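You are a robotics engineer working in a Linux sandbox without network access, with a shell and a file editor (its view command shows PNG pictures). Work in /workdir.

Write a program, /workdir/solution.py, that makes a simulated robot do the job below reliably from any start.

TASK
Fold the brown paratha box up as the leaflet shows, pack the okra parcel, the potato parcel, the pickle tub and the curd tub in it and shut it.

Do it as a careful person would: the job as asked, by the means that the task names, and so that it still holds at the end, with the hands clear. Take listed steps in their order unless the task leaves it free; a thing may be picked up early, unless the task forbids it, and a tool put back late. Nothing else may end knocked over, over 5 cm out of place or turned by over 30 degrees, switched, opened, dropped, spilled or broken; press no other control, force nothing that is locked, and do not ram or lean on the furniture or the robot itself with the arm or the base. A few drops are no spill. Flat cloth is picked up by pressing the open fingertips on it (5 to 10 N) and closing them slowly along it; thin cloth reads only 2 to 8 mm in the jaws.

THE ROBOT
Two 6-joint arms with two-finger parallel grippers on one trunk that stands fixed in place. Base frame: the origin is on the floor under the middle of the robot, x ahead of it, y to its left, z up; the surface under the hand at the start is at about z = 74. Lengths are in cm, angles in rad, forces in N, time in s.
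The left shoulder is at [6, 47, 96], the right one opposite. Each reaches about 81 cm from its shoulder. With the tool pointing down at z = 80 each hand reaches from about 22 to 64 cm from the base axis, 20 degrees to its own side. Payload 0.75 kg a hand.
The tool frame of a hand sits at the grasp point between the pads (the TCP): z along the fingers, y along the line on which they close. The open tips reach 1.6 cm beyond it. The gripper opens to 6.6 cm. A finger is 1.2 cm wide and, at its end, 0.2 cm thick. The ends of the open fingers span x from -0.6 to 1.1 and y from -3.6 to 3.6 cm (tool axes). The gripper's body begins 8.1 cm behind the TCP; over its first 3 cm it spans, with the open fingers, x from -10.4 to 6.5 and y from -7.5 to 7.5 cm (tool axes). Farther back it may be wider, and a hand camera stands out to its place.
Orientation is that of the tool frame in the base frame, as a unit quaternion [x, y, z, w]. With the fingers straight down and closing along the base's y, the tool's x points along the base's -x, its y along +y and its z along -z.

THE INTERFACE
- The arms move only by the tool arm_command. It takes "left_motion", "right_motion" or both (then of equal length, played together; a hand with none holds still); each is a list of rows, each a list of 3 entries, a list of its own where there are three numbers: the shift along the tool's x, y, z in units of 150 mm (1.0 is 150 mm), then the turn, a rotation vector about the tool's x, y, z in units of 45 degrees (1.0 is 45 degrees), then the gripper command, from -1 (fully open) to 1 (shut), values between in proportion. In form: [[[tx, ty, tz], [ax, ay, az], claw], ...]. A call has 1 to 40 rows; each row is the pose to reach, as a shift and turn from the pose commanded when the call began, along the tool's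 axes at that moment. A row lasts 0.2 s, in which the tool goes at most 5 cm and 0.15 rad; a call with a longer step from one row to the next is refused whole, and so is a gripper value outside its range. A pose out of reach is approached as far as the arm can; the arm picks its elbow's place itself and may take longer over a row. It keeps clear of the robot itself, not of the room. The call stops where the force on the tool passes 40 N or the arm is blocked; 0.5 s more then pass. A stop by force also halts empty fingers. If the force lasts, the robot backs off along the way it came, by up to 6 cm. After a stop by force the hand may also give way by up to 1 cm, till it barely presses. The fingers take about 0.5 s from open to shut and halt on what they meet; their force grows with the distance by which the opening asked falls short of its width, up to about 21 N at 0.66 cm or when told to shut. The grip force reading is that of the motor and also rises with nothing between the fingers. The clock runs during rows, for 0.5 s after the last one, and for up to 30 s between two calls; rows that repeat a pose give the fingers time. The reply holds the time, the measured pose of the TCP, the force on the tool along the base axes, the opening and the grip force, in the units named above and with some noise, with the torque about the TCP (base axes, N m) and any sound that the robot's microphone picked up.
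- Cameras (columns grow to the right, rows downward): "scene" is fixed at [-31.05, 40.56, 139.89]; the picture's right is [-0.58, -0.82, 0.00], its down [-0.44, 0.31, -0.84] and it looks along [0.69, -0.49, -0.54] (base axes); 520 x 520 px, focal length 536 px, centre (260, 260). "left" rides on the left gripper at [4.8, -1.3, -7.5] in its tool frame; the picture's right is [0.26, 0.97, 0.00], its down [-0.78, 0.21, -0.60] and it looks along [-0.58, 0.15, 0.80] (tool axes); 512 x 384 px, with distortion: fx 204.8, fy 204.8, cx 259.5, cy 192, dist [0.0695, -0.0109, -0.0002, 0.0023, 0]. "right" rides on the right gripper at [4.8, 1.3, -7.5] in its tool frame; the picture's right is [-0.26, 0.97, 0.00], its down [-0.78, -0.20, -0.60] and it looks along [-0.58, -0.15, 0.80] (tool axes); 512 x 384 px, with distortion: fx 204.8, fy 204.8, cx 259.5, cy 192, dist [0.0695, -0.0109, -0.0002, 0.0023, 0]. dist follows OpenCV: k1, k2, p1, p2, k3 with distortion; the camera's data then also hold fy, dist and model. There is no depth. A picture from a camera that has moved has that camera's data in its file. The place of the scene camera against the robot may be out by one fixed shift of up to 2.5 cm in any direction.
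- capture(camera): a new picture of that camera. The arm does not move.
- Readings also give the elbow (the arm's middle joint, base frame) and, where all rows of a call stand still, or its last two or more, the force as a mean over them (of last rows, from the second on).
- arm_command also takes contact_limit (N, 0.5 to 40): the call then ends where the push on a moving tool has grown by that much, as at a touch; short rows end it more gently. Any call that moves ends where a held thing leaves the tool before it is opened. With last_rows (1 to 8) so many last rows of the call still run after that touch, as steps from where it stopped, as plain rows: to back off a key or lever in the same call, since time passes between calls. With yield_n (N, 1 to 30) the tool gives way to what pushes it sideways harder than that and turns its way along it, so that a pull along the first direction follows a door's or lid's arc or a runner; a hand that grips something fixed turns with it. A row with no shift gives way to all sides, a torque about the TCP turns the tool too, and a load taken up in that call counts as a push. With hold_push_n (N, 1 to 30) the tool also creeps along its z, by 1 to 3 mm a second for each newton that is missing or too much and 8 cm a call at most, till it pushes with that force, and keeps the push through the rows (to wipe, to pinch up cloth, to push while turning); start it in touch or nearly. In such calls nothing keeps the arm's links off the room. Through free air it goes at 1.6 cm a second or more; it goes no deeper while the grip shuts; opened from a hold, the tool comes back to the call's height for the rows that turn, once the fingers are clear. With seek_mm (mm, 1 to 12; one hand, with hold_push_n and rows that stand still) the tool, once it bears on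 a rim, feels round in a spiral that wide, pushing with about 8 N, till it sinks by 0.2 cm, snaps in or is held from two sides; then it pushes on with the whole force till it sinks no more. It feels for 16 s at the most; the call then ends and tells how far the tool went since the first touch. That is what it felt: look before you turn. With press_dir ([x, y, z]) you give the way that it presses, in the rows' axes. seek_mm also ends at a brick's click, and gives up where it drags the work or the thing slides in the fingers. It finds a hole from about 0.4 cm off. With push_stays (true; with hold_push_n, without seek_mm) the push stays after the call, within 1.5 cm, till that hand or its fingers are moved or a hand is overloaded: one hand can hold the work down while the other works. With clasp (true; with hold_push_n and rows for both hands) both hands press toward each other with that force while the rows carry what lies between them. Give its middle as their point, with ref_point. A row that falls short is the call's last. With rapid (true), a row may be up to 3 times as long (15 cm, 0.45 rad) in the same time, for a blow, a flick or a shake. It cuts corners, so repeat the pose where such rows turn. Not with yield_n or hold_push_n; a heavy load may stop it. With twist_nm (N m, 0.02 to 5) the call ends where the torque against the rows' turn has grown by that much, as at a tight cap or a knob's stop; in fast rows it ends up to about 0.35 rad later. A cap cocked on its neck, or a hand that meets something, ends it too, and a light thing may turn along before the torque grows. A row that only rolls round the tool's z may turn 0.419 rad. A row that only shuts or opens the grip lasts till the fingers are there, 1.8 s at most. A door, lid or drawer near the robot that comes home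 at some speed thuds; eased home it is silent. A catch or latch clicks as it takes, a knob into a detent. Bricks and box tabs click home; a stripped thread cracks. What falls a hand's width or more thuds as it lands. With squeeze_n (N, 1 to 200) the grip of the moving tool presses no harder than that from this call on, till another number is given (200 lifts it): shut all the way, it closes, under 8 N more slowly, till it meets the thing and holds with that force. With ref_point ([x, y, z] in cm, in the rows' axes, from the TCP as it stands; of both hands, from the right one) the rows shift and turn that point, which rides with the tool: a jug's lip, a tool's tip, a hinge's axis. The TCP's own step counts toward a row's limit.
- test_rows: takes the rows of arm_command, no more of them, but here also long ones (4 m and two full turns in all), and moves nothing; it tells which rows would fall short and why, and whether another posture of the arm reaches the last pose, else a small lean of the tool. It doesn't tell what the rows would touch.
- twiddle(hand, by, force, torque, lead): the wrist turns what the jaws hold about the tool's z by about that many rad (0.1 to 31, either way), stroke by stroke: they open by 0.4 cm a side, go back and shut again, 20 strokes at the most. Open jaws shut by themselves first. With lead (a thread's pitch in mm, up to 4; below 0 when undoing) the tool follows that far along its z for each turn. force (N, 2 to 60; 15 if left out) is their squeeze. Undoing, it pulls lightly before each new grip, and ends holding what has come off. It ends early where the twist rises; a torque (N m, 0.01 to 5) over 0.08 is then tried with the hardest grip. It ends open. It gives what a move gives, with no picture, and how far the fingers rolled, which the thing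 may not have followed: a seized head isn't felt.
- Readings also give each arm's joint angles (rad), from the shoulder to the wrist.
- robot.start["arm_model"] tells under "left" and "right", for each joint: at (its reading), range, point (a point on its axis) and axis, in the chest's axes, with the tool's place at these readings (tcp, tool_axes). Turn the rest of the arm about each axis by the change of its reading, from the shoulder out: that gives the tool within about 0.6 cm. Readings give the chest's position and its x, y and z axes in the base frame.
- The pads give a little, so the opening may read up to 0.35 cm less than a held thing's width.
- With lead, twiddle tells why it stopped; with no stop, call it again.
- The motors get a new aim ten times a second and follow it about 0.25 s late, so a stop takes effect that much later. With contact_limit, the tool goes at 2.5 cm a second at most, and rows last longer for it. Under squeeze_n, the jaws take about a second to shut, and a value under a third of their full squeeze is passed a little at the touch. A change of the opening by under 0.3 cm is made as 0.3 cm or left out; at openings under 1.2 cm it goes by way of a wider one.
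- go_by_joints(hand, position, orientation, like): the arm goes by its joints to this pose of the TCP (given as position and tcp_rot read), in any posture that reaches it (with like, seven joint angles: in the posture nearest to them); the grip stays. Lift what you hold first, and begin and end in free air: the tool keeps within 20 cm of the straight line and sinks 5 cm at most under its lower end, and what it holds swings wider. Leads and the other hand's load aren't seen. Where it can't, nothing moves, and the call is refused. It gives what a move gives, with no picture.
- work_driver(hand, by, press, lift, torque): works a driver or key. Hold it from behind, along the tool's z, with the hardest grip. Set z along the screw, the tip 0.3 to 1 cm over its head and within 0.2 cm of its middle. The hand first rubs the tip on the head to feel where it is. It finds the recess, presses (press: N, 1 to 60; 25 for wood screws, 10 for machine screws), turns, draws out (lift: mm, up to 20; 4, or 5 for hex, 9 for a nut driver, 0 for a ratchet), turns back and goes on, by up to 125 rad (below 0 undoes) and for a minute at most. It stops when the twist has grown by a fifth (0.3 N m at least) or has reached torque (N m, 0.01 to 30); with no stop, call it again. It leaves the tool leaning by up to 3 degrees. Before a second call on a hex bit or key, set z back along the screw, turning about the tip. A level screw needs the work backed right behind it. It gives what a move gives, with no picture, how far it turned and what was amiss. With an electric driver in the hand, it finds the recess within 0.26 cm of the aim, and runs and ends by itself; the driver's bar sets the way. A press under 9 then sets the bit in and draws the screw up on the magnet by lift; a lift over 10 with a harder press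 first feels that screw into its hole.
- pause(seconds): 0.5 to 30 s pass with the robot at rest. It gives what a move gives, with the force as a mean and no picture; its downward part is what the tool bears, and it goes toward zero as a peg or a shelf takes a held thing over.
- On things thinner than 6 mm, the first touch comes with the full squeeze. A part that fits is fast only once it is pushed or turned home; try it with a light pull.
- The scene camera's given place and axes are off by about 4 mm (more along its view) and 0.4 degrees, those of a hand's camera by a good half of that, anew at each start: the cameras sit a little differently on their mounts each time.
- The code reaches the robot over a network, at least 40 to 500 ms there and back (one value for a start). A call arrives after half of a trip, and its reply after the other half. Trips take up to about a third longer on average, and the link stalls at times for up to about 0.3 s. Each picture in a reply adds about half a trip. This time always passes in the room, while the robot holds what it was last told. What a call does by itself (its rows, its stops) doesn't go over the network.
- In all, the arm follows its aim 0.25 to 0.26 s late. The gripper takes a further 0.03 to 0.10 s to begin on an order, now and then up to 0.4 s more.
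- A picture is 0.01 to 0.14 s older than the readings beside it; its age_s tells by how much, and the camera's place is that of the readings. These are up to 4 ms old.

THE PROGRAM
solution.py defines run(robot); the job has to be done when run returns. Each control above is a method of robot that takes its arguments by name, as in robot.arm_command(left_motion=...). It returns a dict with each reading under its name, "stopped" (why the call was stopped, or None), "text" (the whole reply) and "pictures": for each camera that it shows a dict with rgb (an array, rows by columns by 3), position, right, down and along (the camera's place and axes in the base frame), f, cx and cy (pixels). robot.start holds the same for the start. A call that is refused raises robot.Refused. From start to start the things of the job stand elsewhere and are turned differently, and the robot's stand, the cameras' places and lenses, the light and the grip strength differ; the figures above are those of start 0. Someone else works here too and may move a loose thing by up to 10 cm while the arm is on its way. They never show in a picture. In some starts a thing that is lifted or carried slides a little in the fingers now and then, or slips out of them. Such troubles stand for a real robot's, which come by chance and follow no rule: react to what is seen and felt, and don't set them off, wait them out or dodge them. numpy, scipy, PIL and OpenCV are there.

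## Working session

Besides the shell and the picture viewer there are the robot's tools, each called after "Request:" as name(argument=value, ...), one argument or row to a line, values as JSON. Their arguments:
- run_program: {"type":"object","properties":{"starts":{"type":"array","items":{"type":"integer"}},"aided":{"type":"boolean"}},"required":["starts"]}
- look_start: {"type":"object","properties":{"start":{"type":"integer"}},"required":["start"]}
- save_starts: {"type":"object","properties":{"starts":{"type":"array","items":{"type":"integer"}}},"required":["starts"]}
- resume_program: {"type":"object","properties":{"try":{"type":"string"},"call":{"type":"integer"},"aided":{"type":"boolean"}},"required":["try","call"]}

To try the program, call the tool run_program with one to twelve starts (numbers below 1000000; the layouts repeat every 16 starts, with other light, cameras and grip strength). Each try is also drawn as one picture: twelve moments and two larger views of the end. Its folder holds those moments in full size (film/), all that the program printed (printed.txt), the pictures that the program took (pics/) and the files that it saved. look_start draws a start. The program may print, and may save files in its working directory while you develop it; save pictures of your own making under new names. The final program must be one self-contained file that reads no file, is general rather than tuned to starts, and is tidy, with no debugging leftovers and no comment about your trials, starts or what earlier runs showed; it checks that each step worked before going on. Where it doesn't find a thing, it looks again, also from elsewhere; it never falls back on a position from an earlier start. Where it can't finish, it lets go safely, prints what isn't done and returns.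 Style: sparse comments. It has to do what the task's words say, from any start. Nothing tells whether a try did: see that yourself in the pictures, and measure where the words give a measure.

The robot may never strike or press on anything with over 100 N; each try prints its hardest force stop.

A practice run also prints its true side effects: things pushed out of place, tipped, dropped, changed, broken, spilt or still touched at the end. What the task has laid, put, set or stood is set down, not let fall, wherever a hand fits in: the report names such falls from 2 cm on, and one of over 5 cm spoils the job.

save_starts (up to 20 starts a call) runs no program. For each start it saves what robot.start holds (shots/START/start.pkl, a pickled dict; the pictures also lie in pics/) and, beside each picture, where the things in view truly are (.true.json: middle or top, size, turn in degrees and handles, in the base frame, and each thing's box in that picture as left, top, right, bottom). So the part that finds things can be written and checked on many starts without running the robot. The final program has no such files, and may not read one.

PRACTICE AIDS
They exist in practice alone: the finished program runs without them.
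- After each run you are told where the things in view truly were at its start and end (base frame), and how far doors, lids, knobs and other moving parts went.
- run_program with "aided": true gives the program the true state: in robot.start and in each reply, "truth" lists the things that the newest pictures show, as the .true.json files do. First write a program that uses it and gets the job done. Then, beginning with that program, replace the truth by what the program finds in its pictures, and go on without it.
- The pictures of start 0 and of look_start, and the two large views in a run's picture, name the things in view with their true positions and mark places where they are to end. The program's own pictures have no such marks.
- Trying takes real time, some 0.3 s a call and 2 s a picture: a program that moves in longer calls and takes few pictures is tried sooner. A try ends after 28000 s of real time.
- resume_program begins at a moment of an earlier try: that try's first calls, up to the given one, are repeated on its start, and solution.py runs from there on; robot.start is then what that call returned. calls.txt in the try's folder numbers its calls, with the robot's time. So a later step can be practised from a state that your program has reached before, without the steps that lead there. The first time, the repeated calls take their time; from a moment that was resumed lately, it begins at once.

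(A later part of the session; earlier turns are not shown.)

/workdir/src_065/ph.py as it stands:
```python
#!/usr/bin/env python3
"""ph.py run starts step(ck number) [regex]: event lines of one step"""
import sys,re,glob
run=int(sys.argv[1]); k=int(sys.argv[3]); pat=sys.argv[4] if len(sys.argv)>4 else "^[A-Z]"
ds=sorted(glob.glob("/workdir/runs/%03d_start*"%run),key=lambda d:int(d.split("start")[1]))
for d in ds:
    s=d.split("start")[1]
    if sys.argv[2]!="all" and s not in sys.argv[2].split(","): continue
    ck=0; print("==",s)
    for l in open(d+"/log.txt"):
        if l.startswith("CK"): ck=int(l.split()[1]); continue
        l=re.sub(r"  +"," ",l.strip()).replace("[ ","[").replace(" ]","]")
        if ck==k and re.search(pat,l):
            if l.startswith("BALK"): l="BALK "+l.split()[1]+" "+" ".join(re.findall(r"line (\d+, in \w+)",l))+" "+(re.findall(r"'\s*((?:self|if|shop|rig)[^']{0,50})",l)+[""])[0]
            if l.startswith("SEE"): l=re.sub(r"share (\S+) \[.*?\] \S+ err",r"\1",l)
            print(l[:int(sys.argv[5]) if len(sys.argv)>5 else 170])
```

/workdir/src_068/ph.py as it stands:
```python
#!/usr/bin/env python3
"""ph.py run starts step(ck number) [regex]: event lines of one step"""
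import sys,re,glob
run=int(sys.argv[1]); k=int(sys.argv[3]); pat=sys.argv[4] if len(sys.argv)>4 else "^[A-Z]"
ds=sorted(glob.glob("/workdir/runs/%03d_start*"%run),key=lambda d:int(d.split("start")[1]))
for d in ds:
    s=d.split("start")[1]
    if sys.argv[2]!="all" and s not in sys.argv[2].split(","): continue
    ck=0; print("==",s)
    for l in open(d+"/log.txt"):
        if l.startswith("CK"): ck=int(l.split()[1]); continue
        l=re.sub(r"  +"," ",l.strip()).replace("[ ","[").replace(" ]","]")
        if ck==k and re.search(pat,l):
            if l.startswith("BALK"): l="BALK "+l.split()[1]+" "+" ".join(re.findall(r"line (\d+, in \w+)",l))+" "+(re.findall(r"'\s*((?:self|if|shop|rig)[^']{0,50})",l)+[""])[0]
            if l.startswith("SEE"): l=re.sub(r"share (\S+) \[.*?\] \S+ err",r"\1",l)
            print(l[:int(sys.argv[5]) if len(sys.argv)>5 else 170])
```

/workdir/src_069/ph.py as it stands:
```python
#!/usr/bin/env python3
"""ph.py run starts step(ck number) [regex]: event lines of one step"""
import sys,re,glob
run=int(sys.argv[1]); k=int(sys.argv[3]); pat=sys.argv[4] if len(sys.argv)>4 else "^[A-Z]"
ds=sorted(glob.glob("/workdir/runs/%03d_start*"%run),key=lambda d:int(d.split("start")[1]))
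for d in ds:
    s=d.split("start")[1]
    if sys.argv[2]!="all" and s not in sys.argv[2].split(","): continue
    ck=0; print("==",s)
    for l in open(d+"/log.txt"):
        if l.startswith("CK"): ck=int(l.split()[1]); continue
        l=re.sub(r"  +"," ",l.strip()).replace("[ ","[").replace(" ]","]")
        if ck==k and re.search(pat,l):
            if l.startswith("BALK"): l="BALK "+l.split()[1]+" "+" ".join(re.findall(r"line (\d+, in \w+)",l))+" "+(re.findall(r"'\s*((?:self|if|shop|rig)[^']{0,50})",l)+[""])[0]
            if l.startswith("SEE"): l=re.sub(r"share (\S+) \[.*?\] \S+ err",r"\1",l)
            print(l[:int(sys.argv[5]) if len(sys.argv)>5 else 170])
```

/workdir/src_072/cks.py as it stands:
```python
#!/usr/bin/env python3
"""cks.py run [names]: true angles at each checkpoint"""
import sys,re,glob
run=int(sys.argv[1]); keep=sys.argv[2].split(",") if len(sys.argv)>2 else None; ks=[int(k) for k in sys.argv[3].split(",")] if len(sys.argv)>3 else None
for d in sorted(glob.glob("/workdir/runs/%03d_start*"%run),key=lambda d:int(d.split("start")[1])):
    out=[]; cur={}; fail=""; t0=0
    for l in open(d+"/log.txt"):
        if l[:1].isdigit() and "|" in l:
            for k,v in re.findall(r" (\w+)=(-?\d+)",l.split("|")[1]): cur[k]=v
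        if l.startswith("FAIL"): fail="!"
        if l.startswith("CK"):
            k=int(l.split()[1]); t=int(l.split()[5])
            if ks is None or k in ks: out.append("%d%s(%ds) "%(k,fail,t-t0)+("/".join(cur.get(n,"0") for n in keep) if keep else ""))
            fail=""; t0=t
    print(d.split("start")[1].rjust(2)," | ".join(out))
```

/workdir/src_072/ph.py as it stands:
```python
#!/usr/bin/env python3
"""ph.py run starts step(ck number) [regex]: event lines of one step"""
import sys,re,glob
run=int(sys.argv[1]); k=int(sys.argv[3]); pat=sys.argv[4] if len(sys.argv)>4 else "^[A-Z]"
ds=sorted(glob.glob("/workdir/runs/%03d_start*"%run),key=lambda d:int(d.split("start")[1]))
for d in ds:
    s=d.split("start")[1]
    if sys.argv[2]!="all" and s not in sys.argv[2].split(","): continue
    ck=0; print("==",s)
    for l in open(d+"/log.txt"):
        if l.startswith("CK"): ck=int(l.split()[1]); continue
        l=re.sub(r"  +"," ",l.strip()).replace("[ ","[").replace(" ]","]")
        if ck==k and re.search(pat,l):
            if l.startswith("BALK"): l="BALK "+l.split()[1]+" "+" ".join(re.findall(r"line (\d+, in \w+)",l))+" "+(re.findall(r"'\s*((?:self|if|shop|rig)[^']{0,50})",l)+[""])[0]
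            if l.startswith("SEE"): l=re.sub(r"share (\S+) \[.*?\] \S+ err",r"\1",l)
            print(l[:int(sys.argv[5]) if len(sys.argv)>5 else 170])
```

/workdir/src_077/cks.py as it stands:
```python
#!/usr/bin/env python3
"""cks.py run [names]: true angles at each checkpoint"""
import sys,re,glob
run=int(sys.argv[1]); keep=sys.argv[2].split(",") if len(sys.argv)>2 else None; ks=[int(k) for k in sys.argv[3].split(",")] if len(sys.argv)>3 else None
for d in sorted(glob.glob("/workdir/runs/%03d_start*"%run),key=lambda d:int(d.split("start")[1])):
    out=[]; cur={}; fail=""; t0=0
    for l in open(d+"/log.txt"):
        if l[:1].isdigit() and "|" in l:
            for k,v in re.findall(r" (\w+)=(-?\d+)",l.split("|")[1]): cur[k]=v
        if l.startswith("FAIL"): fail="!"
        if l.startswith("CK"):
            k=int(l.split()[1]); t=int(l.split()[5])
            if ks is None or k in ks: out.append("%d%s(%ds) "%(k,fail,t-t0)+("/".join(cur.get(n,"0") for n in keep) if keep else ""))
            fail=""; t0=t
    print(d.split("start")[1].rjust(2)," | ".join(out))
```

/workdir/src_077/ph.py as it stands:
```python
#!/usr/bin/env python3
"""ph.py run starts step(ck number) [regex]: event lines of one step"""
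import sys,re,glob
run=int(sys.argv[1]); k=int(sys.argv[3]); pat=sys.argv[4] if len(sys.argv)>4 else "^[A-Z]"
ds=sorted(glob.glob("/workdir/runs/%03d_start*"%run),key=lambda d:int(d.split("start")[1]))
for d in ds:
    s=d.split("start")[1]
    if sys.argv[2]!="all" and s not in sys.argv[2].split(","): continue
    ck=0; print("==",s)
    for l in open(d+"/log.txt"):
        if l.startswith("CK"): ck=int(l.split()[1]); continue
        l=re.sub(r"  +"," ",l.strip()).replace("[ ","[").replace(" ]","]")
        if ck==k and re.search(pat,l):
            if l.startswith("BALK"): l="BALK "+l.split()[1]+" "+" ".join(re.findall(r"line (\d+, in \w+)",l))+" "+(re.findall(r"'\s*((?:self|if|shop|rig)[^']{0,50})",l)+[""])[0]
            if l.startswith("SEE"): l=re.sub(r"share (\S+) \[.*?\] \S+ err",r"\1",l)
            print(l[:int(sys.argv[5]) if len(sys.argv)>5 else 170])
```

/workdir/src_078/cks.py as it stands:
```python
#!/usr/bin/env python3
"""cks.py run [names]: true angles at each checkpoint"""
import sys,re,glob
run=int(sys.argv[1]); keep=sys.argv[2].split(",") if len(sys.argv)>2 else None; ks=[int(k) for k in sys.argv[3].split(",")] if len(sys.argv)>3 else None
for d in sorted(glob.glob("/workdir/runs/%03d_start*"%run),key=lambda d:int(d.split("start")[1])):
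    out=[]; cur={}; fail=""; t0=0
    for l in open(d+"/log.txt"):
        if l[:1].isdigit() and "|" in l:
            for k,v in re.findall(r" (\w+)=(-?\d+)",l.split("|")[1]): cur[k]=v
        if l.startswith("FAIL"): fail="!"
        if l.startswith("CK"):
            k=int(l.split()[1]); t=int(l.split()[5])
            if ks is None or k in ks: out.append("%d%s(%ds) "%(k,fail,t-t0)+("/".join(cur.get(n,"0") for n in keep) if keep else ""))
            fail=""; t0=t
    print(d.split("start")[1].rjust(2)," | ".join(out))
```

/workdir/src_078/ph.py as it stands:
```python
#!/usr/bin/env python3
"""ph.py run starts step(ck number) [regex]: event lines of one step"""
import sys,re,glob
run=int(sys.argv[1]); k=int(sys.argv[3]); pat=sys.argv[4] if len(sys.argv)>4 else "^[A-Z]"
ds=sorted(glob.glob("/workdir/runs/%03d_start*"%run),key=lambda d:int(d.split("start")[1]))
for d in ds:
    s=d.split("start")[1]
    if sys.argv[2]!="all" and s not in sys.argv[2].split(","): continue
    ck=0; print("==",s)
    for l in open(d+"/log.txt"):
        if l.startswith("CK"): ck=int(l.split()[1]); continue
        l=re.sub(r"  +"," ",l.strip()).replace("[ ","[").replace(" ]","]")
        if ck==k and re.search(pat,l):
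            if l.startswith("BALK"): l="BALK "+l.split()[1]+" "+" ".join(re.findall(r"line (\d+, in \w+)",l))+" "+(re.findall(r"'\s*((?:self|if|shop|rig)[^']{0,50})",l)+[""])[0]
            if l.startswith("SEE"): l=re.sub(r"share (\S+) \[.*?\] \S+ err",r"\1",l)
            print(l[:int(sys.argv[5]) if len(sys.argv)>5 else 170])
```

```bash
cd /workdir/src; cat rig.py; cat job.py main.py; cat dbg.py; cat go.sh mk.sh
```

```text
class Trouble(Exception):
    """A step of the job did not work."""


class Rig:
    """Moves the hands along paths given as true poses in the base frame."""

    LEVER = np.array([45.0, 45.0, 35.0, 15.0, 25.0, 8.0])

    def __init__(self, robot):
        self.robot = robot
        self.reading, self.clicks, self.adrift = robot.start, 0, set(HANDS)
        self.arms = {hand: Arm(hand, robot.start) for hand in HANDS}
        self.opening = {hand: self.gap(hand) for hand in HANDS}
        self.aim, self.target, self.lead, self.load, self.sag = {}, {}, {}, {}, {}
        for hand in HANDS:
            self.give_up(hand)
            p, R = self.aim[hand]
            if np.linalg.norm(rotvec(R.T @ DOWN)) < 0.05:
                self.aim[hand] = p + 0.7 * UP, DOWN

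    def give_up(self, hand):
        """The robot has dropped its aim and holds the hand where it is."""
        self.aim[hand], self.target[hand] = self.read_pose(hand), self.joints(hand)
        self.lead[hand] = -self.arms[hand].droop(self.target[hand])[0]
        self.load[hand], self.sag[hand] = np.zeros((2, 6))

    def joints(self, hand):
        return np.array(self.reading[hand + "_joint angles"])[Arm.USED]

    def read_pose(self, hand):
        return np.array(self.reading[hand + "_position"]), self.arms[hand].forward(self.joints(hand))[1]

    def pose(self, hand):
        return self.arms[hand].corrected(self.joints(hand), *self.read_pose(hand))

    def goal(self, hand):
        return self.arms[hand].true_pose(self.target[hand])

    def gap(self, hand):
        return self.reading[hand + "_finger_gap"]

    def squeeze(self, hand):
        return self.reading[hand + "_finger_force"]

    def force(self, hand):
        return np.array(self.reading[hand + "_ft_force"])

    def look(self, camera):
        picture = dict(self.robot.capture(camera=camera)["pictures"][camera])
        picture["camera"] = camera
        if camera in HANDS:
            picture["joints"], picture["gap"] = self.joints(camera), self.gap(camera)
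        return picture

    def last(self, hand, rows):
        return rows[-1] if rows else (self.target[hand], self.opening[hand], self.load[hand])

    def rows(self, hand, ways, step=3.5, turn=0.09, push=None, at=(0.4, 0, 1.55), after=()):
        """Joint angles, openings and loads, row by row, through (position, orientation[, opening]) waypoints."""
        arm, (q, gap, load), out = self.arms[hand], self.last(hand, after), list(after)
        p, R = arm.true_pose(q)
        for number, way in enumerate(ways):
            p1, R1 = np.asarray(way[0], float), way[1]
            gap1 = way[2] if len(way) > 2 else gap
            w = rotvec(R.T @ R1)
            n = max(1, math.ceil(max(np.linalg.norm(p1 - p) / step, np.linalg.norm(w) / turn) - 1e-6))
            for k in range(1, n + 1):
                q = arm.joints_for(p + (p1 - p) * k / n, R @ rot(w * k / n), q)[0]
                wanted = np.zeros(6) if push is None else arm.give(q, push, np.asarray(at, float))
                load = load + (wanted - load) / (1 if number else n - k + 1)
                out.append((q, gap + (gap1 - gap) * k / n, load))
            p, R, gap = p1, R1, gap1
        return out

    def play(self, hand, rows, carrying=False, **options):
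        """Sends rows, led a little to make up for the joints' friction; tells if they all ran."""
        arm, stuck = self.arms[hand], None
        while rows:
            (p0, R0), motion, passed = self.aim[hand], [], []
            p, R = p0, R0
            for number, (q, gap, load) in enumerate(rows):
                weight, friction = arm.droop(q)
                lead = np.clip(self.lead[hand] + 6 * (q - self.target[hand]), -friction, friction)
                p1, R1 = arm.forward(q + weight + load + lead + self.sag[hand])
                w = rotvec(R.T @ R1)
                n = 1 + int(max(np.linalg.norm(p1 - p) / 4.9, np.linalg.norm(w) / 0.145))
                if len(motion) + n > 40:
                    break
                claw = 1.0 if gap <= 0 else float(np.clip((3.3 - gap) / 3.39, -1, 1))
                for s in np.arange(1, n + 1) / n:
                    motion.append([(R0.T @ (p + s * (p1 - p) - p0) / 15).tolist(),
                                   (rotvec(R0.T @ R @ rot(s * w)) * 4 / math.pi).tolist(), claw])
                    passed.append(number + 1)
                p, R = self.aim[hand] = p1, R1
                self.target[hand], self.opening[hand], self.load[hand], self.lead[hand] = q, gap, load, lead
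            self.reading = self.robot.arm_command(**{hand + "_motion": motion}, **options)
            self.clicks += "".join(re.findall(r"heard:.*", self.reading["text"])).count("click")
            stop = re.search(r"stopped in row (\d+)(.*held thing left)?", self.reading["text"])
            if stop or hand + " hand out of reach" in self.reading["text"]:
                self.adrift = set(HANDS)
            if stop and self.load[partner(hand)].any():
                self.aim[partner(hand)] = self.read_pose(partner(hand))
            if stop:
                rows = rows[passed[min(int(stop[1]), len(passed)) - 1] - 1:]
                self.opening[hand] = rows[0][1]
            if stop and stop[2] and not carrying:
                self.aim[hand] = self.read_pose(hand)
                rows, stuck = rows[len(rows) == stuck:], len(rows)
            elif self.reading["stopped"] or hand + " hand out of reach" in self.reading["text"]:
                self.give_up(hand)
                return False
            else:
                rows = rows[passed[-1]:]
        return True

    def move(self, hand, *ways, step=3.5, turn=0.09, push=None, at=(0.4, 0, 1.55), **options):
        return self.play(hand, self.rows(hand, ways, step, turn, push, at), **options)

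    def grip(self, hand, gap, **options):
        return self.play(hand, [(self.target[hand], gap, self.load[hand])] * 3, **options)

    def go(self, hand, *ways, within=0.15, **options):
        """A move through free air that works off what friction and sag leave between the hand and its target."""
        if not self.move(hand, *ways, **options):
            return False
        sag = self.sag[hand]
        for attempt in range(5):
            p, R = self.pose(hand)
            off = np.linalg.norm(p - ways[-1][0]) + 8 * np.linalg.norm(rotvec(R.T @ ways[-1][1]))
            if attempt == 4 and off > 0.9:
                self.sag[hand] = sag
            if attempt == 4 or off < 2 * within:
                break
            lack = self.target[hand] - self.joints(hand)
            lack = np.clip(lack, -0.03, 0.03) * (np.abs(lack) > 0.4 * within / self.LEVER)
            full = 0.85 * np.sign(lack) * self.arms[hand].droop(self.target[hand])[1]
            led = self.lead[hand] * full >= 0.8 * full ** 2
            self.lead[hand] = np.where(led, self.lead[hand], full)
            self.sag[hand] = np.clip(self.sag[hand] + led * lack, -0.035, 0.035)
            if not self.play(hand, [(self.target[hand], self.opening[hand], self.load[hand])]):
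                return False
        return True

    def joint_rows(self, hand, p, R, gap, after=()):
        """A way through free air by the joints, which keeps the wrist from winding up; never lower than its ends."""
        arm, q0, rows = self.arms[hand], self.last(hand, after)[0], list(after)
        q1 = arm.joints_for(np.asarray(p, float), R)[0]
        poses = [arm.forward(q0 + s * (q1 - q0)) for s in np.linspace(0, 1, 21)]
        n = math.ceil(20 * max(max(np.linalg.norm(b[0] - a[0]) / 4.2, np.linalg.norm(rotvec(a[1].T @ b[1])) / 0.12)
                               for a, b in zip(poses, poses[1:])) + 1e-6)
        low = min(poses[0][0][2], poses[-1][0][2])
        near = min(arm.off_trunk(*poses[0]), arm.off_trunk(*poses[-1]), 1)
        for k in range(1, n + 1):
            q = q0 + k / n * (q1 - q0)
            p, R = arm.forward(q)
            aside = np.maximum(vec(near - arm.off_trunk(p, R), 0, low - p[2]), 0)
            rows.append((arm.inverse(p + aside, R, q)[0], gap, np.zeros(6)))
        return rows

    def fly(self, hand, p, R, gap=FULL_GAP, over=0.0, **options):
        """Rises to the height `over`, travels and comes down again."""
        p0, R0 = self.goal(hand)
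        self.sag[hand] = 0.6 * self.sag[hand]
        rows = self.rows(hand, [(vec(*p0[:2], over), R0)] if p0[2] < over - 0.5 else [])
        rows = self.joint_rows(hand, vec(*p[:2], max(over, p[2])), R, gap, rows)
        arrived = self.play(hand, self.rows(hand, [(p, R)] if p[2] < over else [], after=rows), **options)
        if arrived and not options.get("carrying"):
            self.pin(hand)
        return arrived

    def pin(self, hand):
        """Rows count from the robot's own aim, which a stop shifts; this sets it outright."""
        if hand not in self.adrift or self.load[partner(hand)].any():
            return
        self.sag[hand] = np.zeros(6)
        q = self.target[hand] + self.arms[hand].droop(self.target[hand])[0] + self.lead[hand]
        p, R = self.arms[hand].forward(q)
        try:
            self.reading = self.robot.go_by_joints(hand=hand, position=p.tolist(), orientation=Rotation.from_matrix(R).as_quat().tolist(),
                                                   like=np.insert(q, 2, 0).tolist())
        except self.robot.Refused:
            return
        self.aim[hand] = p, R
        self.adrift.remove(hand)

    def park(self, hand, over=0.0):
        place = vec(30, 38 if hand == "left" else -52, 102)
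        return np.linalg.norm(self.goal(hand)[0] - place) < 2 or self.fly(hand, place, DOWN, over=over)


class Job:
    def __init__(self, robot):
        self.rig = Rig(robot)
        self.eyes = Eyes(self.rig)
        self.shop = None
        self.steps = [self.survey, self.sides, self.ears, self.inner_wall, self.front_wall, self.roll, self.lid_flaps,
                      self.back_ears, self.back_wall, self.pack, self.shut]

    def survey(self):
        views = self.eyes.calibrate()
        self.shop = Shop(self.rig, self.eyes, Room(views, self.eyes.card))

    def easiest_first(self, works):
        shop = self.shop
        while works:
            here = shop.card.place[None]
            work = max(works, key=lambda w: shop.rate(w, here)[2][0] + 3 * min(shop.room_for(w.shapes, here)[0], 0))
            shop.carry_out(work)
            works.remove(work)

    def sides(self):
        self.easiest_first([Fold(self.shop, name + " side", (9.6 * s, 0), (s, 0), s, 5.19, 171, 87, (2, -2, -5, 5))
                            for name, s in (("left", 1), ("right", -1))])

    def ears(self):
        self.easiest_first([Ear(self.shop, sx, sy) for sx in (-1, 1) for sy in (1, -1)])

    def inner_wall(self):
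        self.shop.carry_out(Fold(self.shop, "inner wall", (0, 15.375), (0, 1), -1, 5.315, 152, 65, (-2, 0, 2)))

    def front_wall(self):
        self.shop.carry_out(FrontWall(self.shop))

    def roll(self):
        self.shop.carry_out(Roll(self.shop))

    def lid_flaps(self):
        works = [Fold(self.shop, name + " lid wing", (9.24 * s, -26.5), (s, 0), s, 4.52, 174, 88, (0, 2, -2))
                 for name, s in (("left", 1), ("right", -1))]
        self.easiest_first(works + [Fold(self.shop, "lid flap", (0, -34.45), (0, -1), 1, 4.49, 120, 55, (0, 2, -2))])

    def back_ears(self):
        self.shop.carry_out(BackEars(self.shop))

    def back_wall(self):
        try:
            self.shop.carry_out(BackWall(self.shop))
        except Trouble:
            self.back_ears()
            self.shop.carry_out(BackWall(self.shop))

    def pack(self):
        self.shop.carry_out(Pack(self.shop, order()))

    def shut(self):
        self.shop.carry_out(Shut(self.shop))
        for hand in HANDS:
            self.rig.park(hand, self.shop.over)


def run(robot):
    job = Job(robot)
    for number, step in enumerate(job.steps):
        try:
            step()
        except (Trouble, Balked, robot.Refused) as trouble:
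            print("Stopped:", str(trouble) or "a hand was held up on its way")
            print("Not done:", ", ".join(step.__name__.replace("_", " ") for step in job.steps[number:]))
            if job.shop:
                job.shop.withdraw(1.2 if step == job.pack else FULL_GAP)
            return
    print("The box is folded, packed and shut.")


import sys, types, pickle, os, time as _time, traceback
np.set_printoptions(precision=2, suppress=True, linewidth=250)
_log = open("log.txt", "w", buffering=1)
def log(*a):
    print(*a, file=_log)
_STD = ("stops so far", "time", "left_", "right_", "left j", "right j", "chest")
_short = lambda k: "".join(w[0] for w in k.split())
class Spy:
    def __init__(s, robot):
        s.robot, s.start, s.Refused, s.calls, s.truth, s.rig, s.unsure = robot, robot.start, robot.Refused, 0, {}, None, ()
        s.take(robot.start); s.shown, s.until = {}, 1e9
    def take(s, r):
        for t in r.get("truth") or []:
            s.truth[t["name"].replace("brown paratha box ", "")] = dict(t, call=s.calls)
    def brief(s):
        b = s.truth.get("brown paratha box")
        if not b: return ""
        return "| %s %.0f %s " % (b["centre"], (b["yaw"] % 360) - 180, b["tilt"] or "") + " ".join("%s=%.0f" % (_short(k), t["now"]) for k, t in sorted(s.truth.items()) if "now" in t and abs(t["now"]) > 0.9 and t["call"] == s.calls)
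    def moved(s):
        out = ""
        for k, t in s.truth.items():
            if "now" not in t and "centre" in t and k != "brown paratha box":
                v = np.r_[t["centre"], t.get("yaw", 0) / 15, t.get("tilt", 0) / 15]
                if k in s.shown and np.abs(v - s.shown[k]).max() > 0.15: out += " MOVED %s %s y%.0f t%.0f" % (k, t["centre"], t.get("yaw", 0), t.get("tilt", 0))
                if k not in s.shown or np.abs(v - s.shown[k]).max() > 0.15: s.shown[k] = v
        return out
    def __getattr__(s, name):
        def call(**kw):
            r = getattr(s.robot, name)(**kw)
            s.calls += 1; s.take(r)
            if name == "arm_command" and s.rig:
                rig = s.rig; rig.reading = r
                h = "left" if "left_motion" in kw else "right"
                extra = [l[:110] for l in r["text"].split("\n") if not l.startswith(_STD)]
                p, R = rig.pose(h); g, G = rig.goal(h)
                log(s.calls, "t%.1f" % r["time"], h[0], len(kw[h + "_motion"]), "at", p, "err", p - g, np.degrees(rotvec(R @ G.T)).round(1), "F", rig.force(h), "gap", rig.gap(h), r[h + "_finger_force"], *extra, s.brief() + s.moved())
            return r
        return call
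SPY = None
def after(cls, name):
    def deco(f):
        old = getattr(cls, name)
        def new(self, *a, **k):
            out = old(self, *a, **k); f(self, out, *a, **k); return out
        setattr(cls, name, new)
    return deco
def before(cls, name):
    def deco(f):
        old = getattr(cls, name)
        def new(self, *a, **k):
            f(self, *a, **k); return old(self, *a, **k)
        setattr(cls, name, new)
    return deco
def true_state(card):
    T = SPY.truth; s = card.state.copy()
    if "brown paratha box" not in T: return s
    b = T["brown paratha box"]
    s[:2] = b["centre"][:2]; s[5] = wrap(math.radians(b["yaw"] + 180))
    for n in card.NAMES[1:]:
        if n in T: s[card.index(n)] = math.radians(T[n].get("now", 0))
    return s
def compare(card, *tag):
    s = true_state(card); e = card.state - s
    log("SEE", SPY.calls, *tag, card.state[:2], "%.0f" % math.degrees(card.heading), "err", e[:2], "%.1f" % math.degrees(wrap(e[5])),
        " ".join("%s=%.0f/%.0f" % (_short(n), card[n], math.degrees(s[card.index(n)])) for n in card.NAMES[1:] if abs(wrap(e[card.index(n)])) > 0.09 or n in getattr(SPY, "unsure", ())))
@after(Rig, "__init__")
def _(rig, out, robot): SPY.rig = rig
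@after(Rig, "look")
def _(rig, pic, camera):
    ok, jpg = cv2.imencode(".png", np.asarray(pic["rgb"], np.uint8))
    pickle.dump(dict(pic=dict(pic, rgb=jpg), truth=SPY.truth, error={h: a.error for h, a in rig.arms.items()}, state=SPY.eyes.card.state.copy(), unsure=dict(SPY.job.shop.unsure) if SPY.job.shop else {}, locked=SPY.eyes.card.locked, tints=SPY.eyes.tints[camera].astype(np.float32) if camera in HANDS else None), open("p%04d.pkl" % SPY.calls, "wb"))
@after(Eyes, "__init__")
def _(eyes, out, rig): SPY.eyes = eyes
@after(Eyes, "sighting")
def _(eyes, s, view):
    if not s: log("CAL no sighting", SPY.calls)
@after(Eyes, "adjust")
def _(eyes, ok, S):
    if not ok or len(S) > 15: log("CAL", SPY.calls, len(S), ok, "worst %.1f prior %.1f" % (max(eyes.misfits[1:]), eyes.misfits[0]))
@after(Eyes, "calibrate")
def _(eyes, out):
    compare(eyes.card, "calibrated")
def name_of(w): return getattr(w, "title", type(w).__name__)
@after(Shop, "track")
def _(shop, share, hand):
    SPY.unsure = tuple(shop.unsure); compare(shop.card, hand[0] + str(len(shop.views)), "share %.2f" % share)
@after(Shop, "plan")
def _(shop, plan, work):
    b, s, m = shop.rate(work, shop.card.place[None])
    log("PLAN", SPY.calls, name_of(work), "here", work.options[b[0]], "slack %.1f room %.1f" % (s[0], shop.room_for(work.shapes, shop.card.place[None])[0]), *(("->", plan[1] * (1, 1, 57.3), plan[2]) if plan else ()))
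@before(Shop, "withdraw")
def _(shop, *a): log("BALK", SPY.calls, traceback.format_exc().strip().split("\n")[-6:-2])
import random
@after(Fold, "take")
def _(w, out, k, rest): log("TAKE", SPY.calls, w.name, "rest %.0f inside %.1f depth %.2f" % (rest, *out), "skew", k.skew)
@after(Fold, "pick")
def _(w, out, k, rest): log("TAKE", SPY.calls, w.name, "rest %.0f inside %.1f depth %.2f" % (rest, *out), "skew", k.skew, "pick sq %.1f" % w.rig.squeeze(w.hand))
@after(Fold, "swing")
def _(w, out, *a): log("BEND", SPY.calls, "to %.0f" % out)
@after(Pack, "recheck")
def _(w, *a): SPY.unsure = (); compare(w.card, "recheck share 0.00")
@after(Fold, "bend")
def _(w, out, *a): log("BEND", SPY.calls, "to %.0f" % out)
@before(Shop, "hover")
def _(shop, *a):
    if shop.rig.reading["time"] > SPY.until: SPY.until = 1e9; raise Trouble("time is up")
@before(Pack, "fetch")
def _(w, *a):
    if w.rig.reading["time"] > SPY.until: SPY.until = 1e9; raise Trouble("time is up")
@after(Pack, "route")
def _(w, r, item): log("ROUTE", SPY.calls, r[0].name, r[1], r[2], r[3] * (1, 1, 1, 57.3), r[4] * (1, 1, 1, 57.3))
@after(Pack, "sight")
def _(w, ok, item, view, near, reach):
    t = SPY.truth.get(item.name)
    if t and (ok or reach < 20):
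        e = item.place[:3] - vec(*t["centre"][:2], t["foot_top_z"][0]) if ok else ""
        log("ITEM", SPY.calls, item.name, ok, "%.2f" % item.score, t["centre"], "err", e, "%.0f" % math.degrees(wrap(2 * (item.place[3] - math.radians(t["yaw"]))) / 2) if ok and "parcel" in item.name else "")
@after(Pack, "bring")
def _(w, ok, hand, item, *a): log("BRING", SPY.calls, item.name, ok, w.rig.gap(hand))
BUDGET = dict(survey=400, sides=420, ears=280, inner_wall=220, front_wall=170, roll=300, lid_flaps=520, back_ears=130, back_wall=250, pack=520, shut=220)
def save(job, k):
    robot, job.rig.robot = job.rig.robot, None
    views, job.shop.views = job.shop.views, []
    pickle.dump((dict(job.__dict__, steps=None), SPY.calls, SPY.truth), open("ck%d.pkl" % k, "wb"))
    job.rig.robot, job.shop.views = robot, views
    log("CK", k, "call", SPY.calls, "t %.0f" % job.rig.reading["time"], "real %.0f" % (_time.time() - _T0), "next", job.steps[k].__name__ if k < len(job.steps) else "")
_T0 = _time.time()
_m = sys.modules["sol"] = types.ModuleType("sol")
for _n, _c in list(globals().items()):
    if isinstance(_c, type) and _c.__module__ == Rig.__module__ and _c is not Rig or _c is Rig: setattr(_m, _n, _c)
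for _c in vars(_m).values():
    if isinstance(_c, type): _c.__module__ = "sol"
def drive(robot, last=99, resume=None):
    global SPY
    SPY = Spy(robot); job = SPY.job = Job(SPY); first = 0
    if robot.start["time"] > 5:
        import glob
        for f in glob.glob("/workdir/runs/%s/ck*.pkl" % resume):
            d, calls, truth = pickle.load(open(f, "rb"))
            if abs(d["rig"].reading["time"] - robot.start["time"]) < 6 and np.abs(d["rig"].joints("right") - job.rig.joints("right")).max() < 0.01:
                first = int(re.search(r"ck(\d+)", f)[1]); job.__dict__.update(d, steps=job.steps)
                job.rig.robot, job.rig.reading, SPY.calls, SPY.rig, SPY.eyes = SPY, robot.start, calls, job.rig, job.eyes
                SPY.truth = dict(truth, **SPY.truth); break
        else: log("FAIL no checkpoint"); return
    for k in range(first, min(last, len(job.steps))):
        SPY.until = job.rig.reading["time"] + BUDGET[job.steps[k].__name__]
        try:
            job.steps[k]()
        except Exception as e:
            log("FAIL", SPY.calls, job.steps[k].__name__, repr(e))
            if not isinstance(e, Trouble): log(traceback.format_exc())
            if not job.shop: return
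            job.shop.withdraw()
        save(job, k + 1)
        if job.rig.reading["time"] > 1900: break
    log("END")
#!/bin/bash
# go.sh [last step] [resume glob]
cd /workdir/src
printf 'def run(robot):\n    drive(robot, %s, "%s")\n' "${1:-99}" "$2" > /tmp/runner.py
./mk.sh $(ls kin.py rig.py see.py eyes.py room.py shop.py works.py items.py pack.py job.py -U 2>/dev/null) dbg.py /tmp/runner.py
#!/bin/bash
cd /workdir/src; cat "$@" > ../solution.py; python3 -m py_compile ../solution.py
```

```bash
cd /workdir/src; ./ph.py 78 56 10 | head -70 | cut -c1-220
```

```text
== 56
PLAN 797 shut the lid with its flaps inside here (-12,) slack 1.1 room 5.2
SEE 799 r1 0.92 [-0.1 -0.17] 0.7 ls=90/89
SEE 805 l1 0.98 [-0.01 0.16] 0.5 bw=87/90 l=41/36 lf=61/62 ls=90/89
SEE 807 l2 0.95 [-0.05 0.11] 0.4 bw=89/90 l=38/37 lf=62/62 ls=90/89
BALK 810 1814, in tuck 894, in go self.go(*(self.spanning(k, lid, lean, FULL_GAP) for li
PLAN 812 shut the lid with its flaps inside here (-12,) slack -8.6 room -0.1 -> [39. -23. -16.04] (0, 0, 1)
SEE 816 r1 0.95 [0.04 -0.04] 0.0 wt=90/80 bw=19/29 l=33/14 lf=62/62 ls=90/89
SEE 818 r2 0.85 [-0.07 -0.1] 0.1 wt=90/80 bw=20/29 l=34/14 lf=66/63 ls=90/89
SEE 820 r3 0.89 [0.01 -0.19] 0.0 wt=90/80 iw=90/99 bw=20/29 l=34/14
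BALK 823 950, in slide 894, in go self.go(k.pose(0, middle, 7.5, 0, 5), k.pose(0, middle
PLAN 825 shut the lid with its flaps inside here (24,) slack -2.0 room -0.3 -> [44. -21.5 8.02] (0, 0, -1)
SEE 829 r1 0.96 [-0.14 -0.09] 0.8 wt=90/80 iw=90/99 bw=20/30 l=34/14 ls=90/89
SEE 838 r1 0.88 [-0.03 -0.01] 0.7 wt=90/80 iw=90/99 bw=20/30 l=34/14 ls=90/89 rs=90/89
SEE 845 l1 0.94 [0. 0.14] -0.6 wt=90/80 iw=90/99 bw=90/90 l=37/36 lf=64/62 ls=90/89 rs=90/89
SEE 847 l2 0.96 [-0.1 0.12] -0.4 wt=90/80 iw=90/99 bw=91/90 l=36/36 lf=64/62 ls=90/89 rs=90/89
BALK 850 1814, in tuck 894, in go self.go(*(self.spanning(k, lid, lean, FULL_GAP) for li
PLAN 852 shut the lid with its flaps inside here (-12,) slack -2.9 room 5.7 -> [40. -17. 12.03] (0, 0, -1)
SEE 856 r1 0.44 [0.01 -16.21] 11.4 wt=90/78 iw=90/99 bw=25/22 l=38/12 lf=64/62 ls=90/89 rs=90/89
SEE 858 r1 0.47 [-1.38 -15.31] 0.5 wt=90/78 iw=90/99 bw=56/22 l=36/12 lf=30/62 ls=90/89 rs=90/89
SEE 860 r2 0.88 [-0.1 -0.39] 0.5 wt=90/78 iw=90/99 bw=16/22 l=18/12 lf=67/62 ls=90/89 rs=90/89
SEE 862 r3 0.89 [-0.16 -0.25] 0.2 wt=90/78 iw=90/103
SEE 871 r1 0.93 [0.01 -0.03] -0.2 wt=90/76 iw=90/103 l=17/12 rs=90/90
SEE 877 l1 0.93 [0.01 0.08] -0.6 wt=90/76 iw=90/103 bw=89/90 l=38/37 lf=63/62 rs=90/90
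SEE 879 l2 0.96 [-0.03 0.06] -0.5 wt=90/76 iw=90/103 bw=90/90 l=37/36 lf=63/62 rs=90/90
BALK 882 1814, in tuck 894, in go self.go(*(self.spanning(k, lid, lean, FULL_GAP) for li
PLAN 884 shut the lid with its flaps inside here (-12,) slack -3.7 room 2.6 -> [35. -15.5 20.06] (0, -5, 1)
SEE 888 r1 0.58 [-3.69 -4.21] -70.8 wt=90/74 iw=90/103 bw=25/90 l=38/33 lf=63/61 rs=90/90
SEE 890 r2 0.87 [-0.25 0.04] -90.4 wt=90/74 iw=90/105 bw=91/90 l=88/14 lf=63/61 rs=90/90
SEE 892 r3 0.86 [0.06 -0.1] -88.8 wt=90/74 iw=90/105 bw=92/27 l=88/14
FAIL 901 shut Trouble('time is up')
BALK 901 2216, in _ if shop.rig.reading["time"] > SPY.until: SPY.until =
```

```bash
cd /workdir/src; ./lg.py 78 56 797 812 wt,l,lf,bw,llw,rlw | cut -c1-260; echo; ./lg.py 78 53 0 0 2>/dev/null; cat lg.py; ./cks.py 78 | cut -c1-200
```

```text
SEE 797 recheck share 0.00 [ 46.32 -28.54] -24 err [-0.18 -0.04] 1.1
ITEM 797 curd tub True 0.65 [45.4, -22.0, 75.6] err [-0.08 0.09 0. ]
PLAN 797 shut the lid with its flaps inside here (-12,) slack 1.1 room 5.2
798 r13 -4.8,-4.2,19.5 e-0.1,0.0,-0.1 F3,4,1 g6.56/0  | 46.5,-28.5 -25 bw=20 rlw=92 wt=86
SEE 799 r1 share 0.92 [ 46.4 -28.67] -24 err [-0.1 -0.17] 0.7 ls=90/89
800 r16 0.7,-36.4,17.2 e-0.3,0.2,0.1 F1,-1,2 g1.24/0  | 46.5,-28.5 -25 bw=20 llw=82 l=5 lf=62 rlw=92
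801 r6 0.8,-32.4,2.5 e-0.1,0.1,-0.1 F1,-1,2 g0.0/24  | 46.5,-28.5 -25 bw=20 llw=82 l=5 lf=62 rlw=92
802 r32 0.6,-4.9,14.5 e0.7,-0.3,0.7 F-4,-7,10 g0.0/24  | 49.6,-23.1 -24 bw=91 llw=80 l=37 lf=62 rlw=92 wt=86 MOVED okra parcel [47.1, -28.8, 75.4] y-114 t0 MOVED potato parcel [49.9, -23.6, 75.4] y-114 t0 MOVED pickle tub [55.2, -19.8, 75.6] y97 t0 MOVED curd 
803 r3 0.8,-5.6,15.5 e-0.1,-0.2,-0.1 F-3,-4,1 g6.51/0  | 50.4,-19.5 -27 bw=90 llw=80 l=36 lf=62 rlw=92 wt=86 MOVED okra parcel [47.4, -25.5, 75.4] y-117 t0 MOVED potato parcel [50.5, -20.3, 75.4] y-117 t0 MOVED pickle tub [56.0, -16.8, 75.6] y94 t0 MOVED curd 
804 l16 -8.4,19.8,19.0 e0.0,-0.1,0.0 F1,0,2 g6.53/0  | 50.4,-19.5 -27 bw=90 llw=80 l=36 lf=62 rlw=92 wt=86
SEE 805 l1 share 0.98 [ 50.39 -19.34] -27 err [-0.01 0.16] 0.5 bw=87/90 l=41/36 lf=61/62 ls=90/89
806 l10 -10.2,24.2,22.5 e0.1,0.1,0.5 F4,-1,1 g6.53/0  | 50.4,-19.5 -27 bw=90 llw=80 l=37 lf=62 rlw=92 wt=86
SEE 807 l2 share 0.95 [ 50.35 -19.39] -27 err [-0.05 0.11] 0.4 bw=89/90 l=38/37 lf=62/62 ls=90/89
808 l14 -44.0,41.9,28.2 e0.3,-0.1,0.2 F3,0,1 g6.53/0  | 50.4,-19.5 -27 bw=90 llw=80 l=37 lf=62 rlw=92 wt=86
809 r21 1.5,-5.6,16.2 e0.7,0.4,4.3 F-5,-19,27 g6.32/0  | 57.1,-8.1 -38 bw=91 llw=78 l=37 lf=62 rlw=92 wt=84 MOVED okra parcel [53.0, -13.4, 75.4] y-127 t0 MOVED potato parcel [56.9, -9.3, 75.4] y-130 t0 MOVED pickle tub [63.0, -7.0, 75.6] y81 t0 MOVED curd tub
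810 r1 1.4,-5.8,16.3 e0.7,0.4,4.4 F-2,-4,5 g6.45/0 STOP1:force | 57.3,-8.0 -38 bw=91 llw=78 l=37 lf=62 rlw=92 wt=82
BALK 810 [' File "solution.py", line 1814, in tuck', ' self.go(*(self.spanning(k, lid, lean, FULL_GAP) for lid, lean in ((62, -34), (66, -10), (70, 5)
811 r5 1.5,-7.1,17.2 e-0.0,0.0,0.1 F-1,-6,-2 g6.51/0  | 58.1,-6.9 -38 bw=90 llw=78 l=30 lf=62 rlw=92 wt=82 MOVED okra parcel [53.9, -12.3, 75.4] y-127 t0 MOVED potato parcel [57.8, -8.2, 75.4] y-130 t0 MOVED pickle tub [64.0, -5.8, 75.6] y81 t0 MOVED curd tub 
812 r6 1.7,-7.3,28.5 e-0.1,0.0,0.9 F-0,2,-3 g6.51/0  | 55.2,-7.4 -36 32 bw=53 llw=78 l=28 lf=62 rlw=92 wt=82 MOVED okra parcel [54.6, -8.3, 81.8] y-126 t32 MOVED potato parcel [57.3, -5.7, 79.4] y-126 t32 MOVED pickle tub [62.4, -4.3, 77.0] y90 t32 MOVED curd 
PLAN 812 shut the lid with its flaps inside here (-12,) slack -8.6 room -0.1 -> [ 39. -23. -16.04] (0, 0, 1)

#!/usr/bin/env python3
"""lg.py run start from to [angles regex]: compact call log in the box frame"""
import sys,re,glob,math,numpy as np
d=glob.glob("/workdir/runs/%03d_start%s"%(int(sys.argv[1]),sys.argv[2]))[0]
a,b=int(sys.argv[3]),int(sys.argv[4]); keep=sys.argv[5].split(",") if len(sys.argv)>5 else None
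num=lambda s:np.array([float(v) for v in re.findall(r"-?\d+\.?\d*(?:e-?\d+)?",s)])
for l in open(d+"/log.txt"):
    l=re.sub(r"  +"," ",l.strip())
    m=re.match(r"(\d+) t([\d.]+) (\w) (\d+) at \[(.*?)\] err \[(.*?)\] \[(.*?)\] F \[(.*?)\] gap (\S+) (\S+) ?(.*?)(?:\| \[(.*?)\] (\S+) ?(.*))?$",l)
    if m:
        n=int(m[1])
        if not a<=n<=b: continue
        c=num(m[12]) if m[12] else np.array([0,0,74]); h=math.radians(float(m[13] or 0)); B=np.array([[math.cos(h),math.sin(h),0],[-math.sin(h),math.cos(h),0],[0,0,1]])
        p=B@(num(m[5])-(c[0],c[1],74)); e=B@num(m[6]); F=B@num(m[8])
        ang=" ".join(w for w in (m[14] or "").split() if keep is None or w.split("=")[0] in keep or "=" not in w)
        ex=re.sub(r"stopped in row (\d+) \(.*?\): the (held|force|push|\w+).*",r"STOP\1:\2",m[11])
        f=lambda v,k:",".join("%.*f"%(k,x) for x in v)
        print(n,m[3]+m[4],f(p,1),"e"+f(e,1),"F"+f(F,0),"g%s/%.0f"%(m[9],float(m[10])),ex[:40],"|",f(c[:2],1),m[13],ang)
    else:
        m=re.match(r"[A-Z]+ (\d+)",l)
        if m and a<=int(m[1])<=b: print(l[:150])
48 1(68s)  | 2(304s)  | 3(112s)  | 4(125s)  | 5(45s)  | 6(90s)  | 7(358s)  | 8(40s)  | 9(59s)  | 10(221s)  | 11(58s) 
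50 1(97s)  | 2(271s)  | 3(144s)  | 4(120s)  | 5(50s)  | 6(107s)  | 7(352s)  | 8(68s)  | 9(43s)  | 10(191s)  | 11(66s) 
51 1(88s)  | 2(396s)  | 3(145s)  | 4(109s)  | 5(47s)  | 6(130s)  | 7(292s)  | 8(66s)  | 9(43s)  | 10(208s)  | 11(66s) 
52 1(78s)  | 2(258s)  | 3(122s)  | 4(104s)  | 5(44s)  | 6(95s)  | 7(262s)  | 8(65s)  | 9(64s)  | 10(269s)  | 11(60s) 
53 1(79s)  | 2(264s)  | 3(115s)  | 4(103s)  | 5(40s)  | 6(89s)  | 7(254s)  | 8(58s)  | 9(41s)  | 10(292s)  | 11(59s) 
55 1(85s)  | 2(383s)  | 3(132s)  | 4(126s)  | 5(50s)  | 6!(310s)  | 7(329s)  | 8(68s)  | 9(45s)  | 10(212s)  | 11(68s) 
56 1(80s)  | 2(320s)  | 3(120s)  | 4(103s)  | 5(44s)  | 6(91s)  | 7(239s)  | 8(59s)  | 9(39s)  | 10(245s)  | 11!(245s) 
57 1(83s)  | 2(199s)  | 3(108s)  | 4(93s)  | 5(38s)  | 6(120s)  | 7(265s)  | 8(54s)  | 9(35s)  | 10(231s)  | 11(58s) 
58 1(89s)  | 2(295s)  | 3(138s)  | 4(118s)  | 5(79s)  | 6(107s)  | 7(363s)  | 8(49s)  | 9(70s)  | 10(306s)  | 11!(266s) 
60 1(78s)  | 2(358s)  | 3(117s)  | 4(93s)  | 5(39s)  | 6(83s)  | 7(414s)  | 8(56s)  | 9(39s)  | 10(218s)  | 11(57s) 
62 1(86s)  | 2(388s)  | 3(140s)  | 4(158s)  | 5(54s)  | 6(104s)  | 7(289s)  | 8(68s)  | 9(49s)  | 10(272s)  | 11(69s) 
63 1(93s)  | 2(263s)  | 3(129s)  | 4(118s)  | 5(49s)  | 6(103s)  | 7(308s)  | 8(47s)  | 9(47s)  | 10(232s)  | 11(66s) 
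```

```bash
cd /workdir/src; ./ph.py 78 all 10 "==|l2 |BALK" 150 | head -60
```

```text
== 48
SEE 919 l2 0.98 [0.15 0.13] 0.3 bw=89/19 l=61/59 lf=65/61 ls=90/90
SEE 933 l2 0.99 [0.13 0.47] 0.5 bw=91/19 l=90/93 lf=77/87 ls=90/90
== 50
SEE 763 l2 0.91 [0.36 0.12] -0.0 bw=88/90 l=53/50 lf=61/60 ls=90/90
SEE 776 l2 0.97 [0.44 0.25] 0.3 bw=90/90 l=91/93 lf=72/87 ls=90/90
== 51
SEE 818 l2 0.89 [0.09 -0.49] -0.7 bw=88/90 l=52/49 lf=64/63 ls=90/89
SEE 831 l2 0.99 [-0.02 -0.26] -0.6 bw=90/90 l=92/93 lf=74/87 ls=90/89
== 52
SEE 835 l2 0.95 [-0.51 -0.36] -1.3 bw=88/90 l=52/49 lf=64/63 ls=90/90
SEE 849 l2 0.99 [-0.69 -0.18] -0.7 bw=89/90 l=92/93 lf=75/87 ls=90/90
== 53
SEE 809 l2 0.98 [-0.08 -0.26] 0.2 bw=90/90 l=50/50 lf=63/62 ls=90/89
SEE 822 l2 0.99 [0.03 0.01] 0.7 bw=89/90 l=92/94 lf=76/86 ls=90/90
== 55
SEE 935 l2 0.95 [-0.22 -0.08] -0.4 bw=88/90 l=54/50 lf=64/64 ls=90/89
SEE 948 l2 0.98 [-0.2 -0.32] -0.3 bw=92/90 l=88/92 lf=86/88 ls=90/89
== 56
SEE 807 l2 0.95 [-0.05 0.11] 0.4 bw=89/90 l=38/37 lf=62/62 ls=90/89
BALK 810 1814, in tuck 894, in go self.go(*(self.spanning(k, lid, lean, FULL_GAP) for li
BALK 823 950, in slide 894, in go self.go(k.pose(0, middle, 7.5, 0, 5), k.pose(0, middle
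SEE 847 l2 0.96 [-0.1 0.12] -0.4 wt=90/80 iw=90/99 bw=91/90 l=36/36 lf=64/62 ls=90/89 rs=90/89
BALK 850 1814, in tuck 894, in go self.go(*(self.spanning(k, lid, lean, FULL_GAP) for li
SEE 879 l2 0.96 [-0.03 0.06] -0.5 wt=90/76 iw=90/103 bw=90/90 l=37/36 lf=63/62 rs=90/90
BALK 882 1814, in tuck 894, in go self.go(*(self.spanning(k, lid, lean, FULL_GAP) for li
BALK 901 2216, in _ if shop.rig.reading["time"] > SPY.until: SPY.until =
== 57
SEE 810 l2 0.97 [0.04 -0.48] -0.4 bw=88/90 l=49/46 lf=59/59 ls=90/89 rlw=90/95
SEE 823 l2 0.98 [0.05 -0.24] -0.3 bw=88/90 l=91/93 lf=70/87 ls=90/89
== 58
BALK 875 1171, in carry_out 1806, in do 
BALK 906 1171, in carry_out 1806, in do 
BALK 941 1814, in tuck 894, in go self.go(*(self.spanning(k, lid, lean, FULL_GAP) for li
BALK 964 2216, in _ if shop.rig.reading["time"] > SPY.until: SPY.until =
== 60
SEE 993 l2 0.92 [0.21 -0.13] -0.4 bw=90/90 l=50/49 lf=66/65 ls=90/89
SEE 1006 l2 0.93 [0.32 0.] -0.3 bw=90/90 l=90/92 lf=70/87 ls=90/89
== 62
SEE 847 l2 0.94 [-0.1 -0.22] -0.9 bw=87/90 l=48/44 lf=62/63 ls=90/89
SEE 860 l2 0.96 [-0.07 -0.26] -0.8 bw=90/90 l=90/93 lf=72/87 ls=90/89
== 63
SEE 750 l2 0.96 [-0.33 0.29] 0.1 bw=88/90 l=50/47 lf=63/63 ls=90/89
SEE 763 l2 0.99 [-0.39 0.37] 0.8 bw=91/90 l=91/93 lf=77/87 ls=90/89
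```

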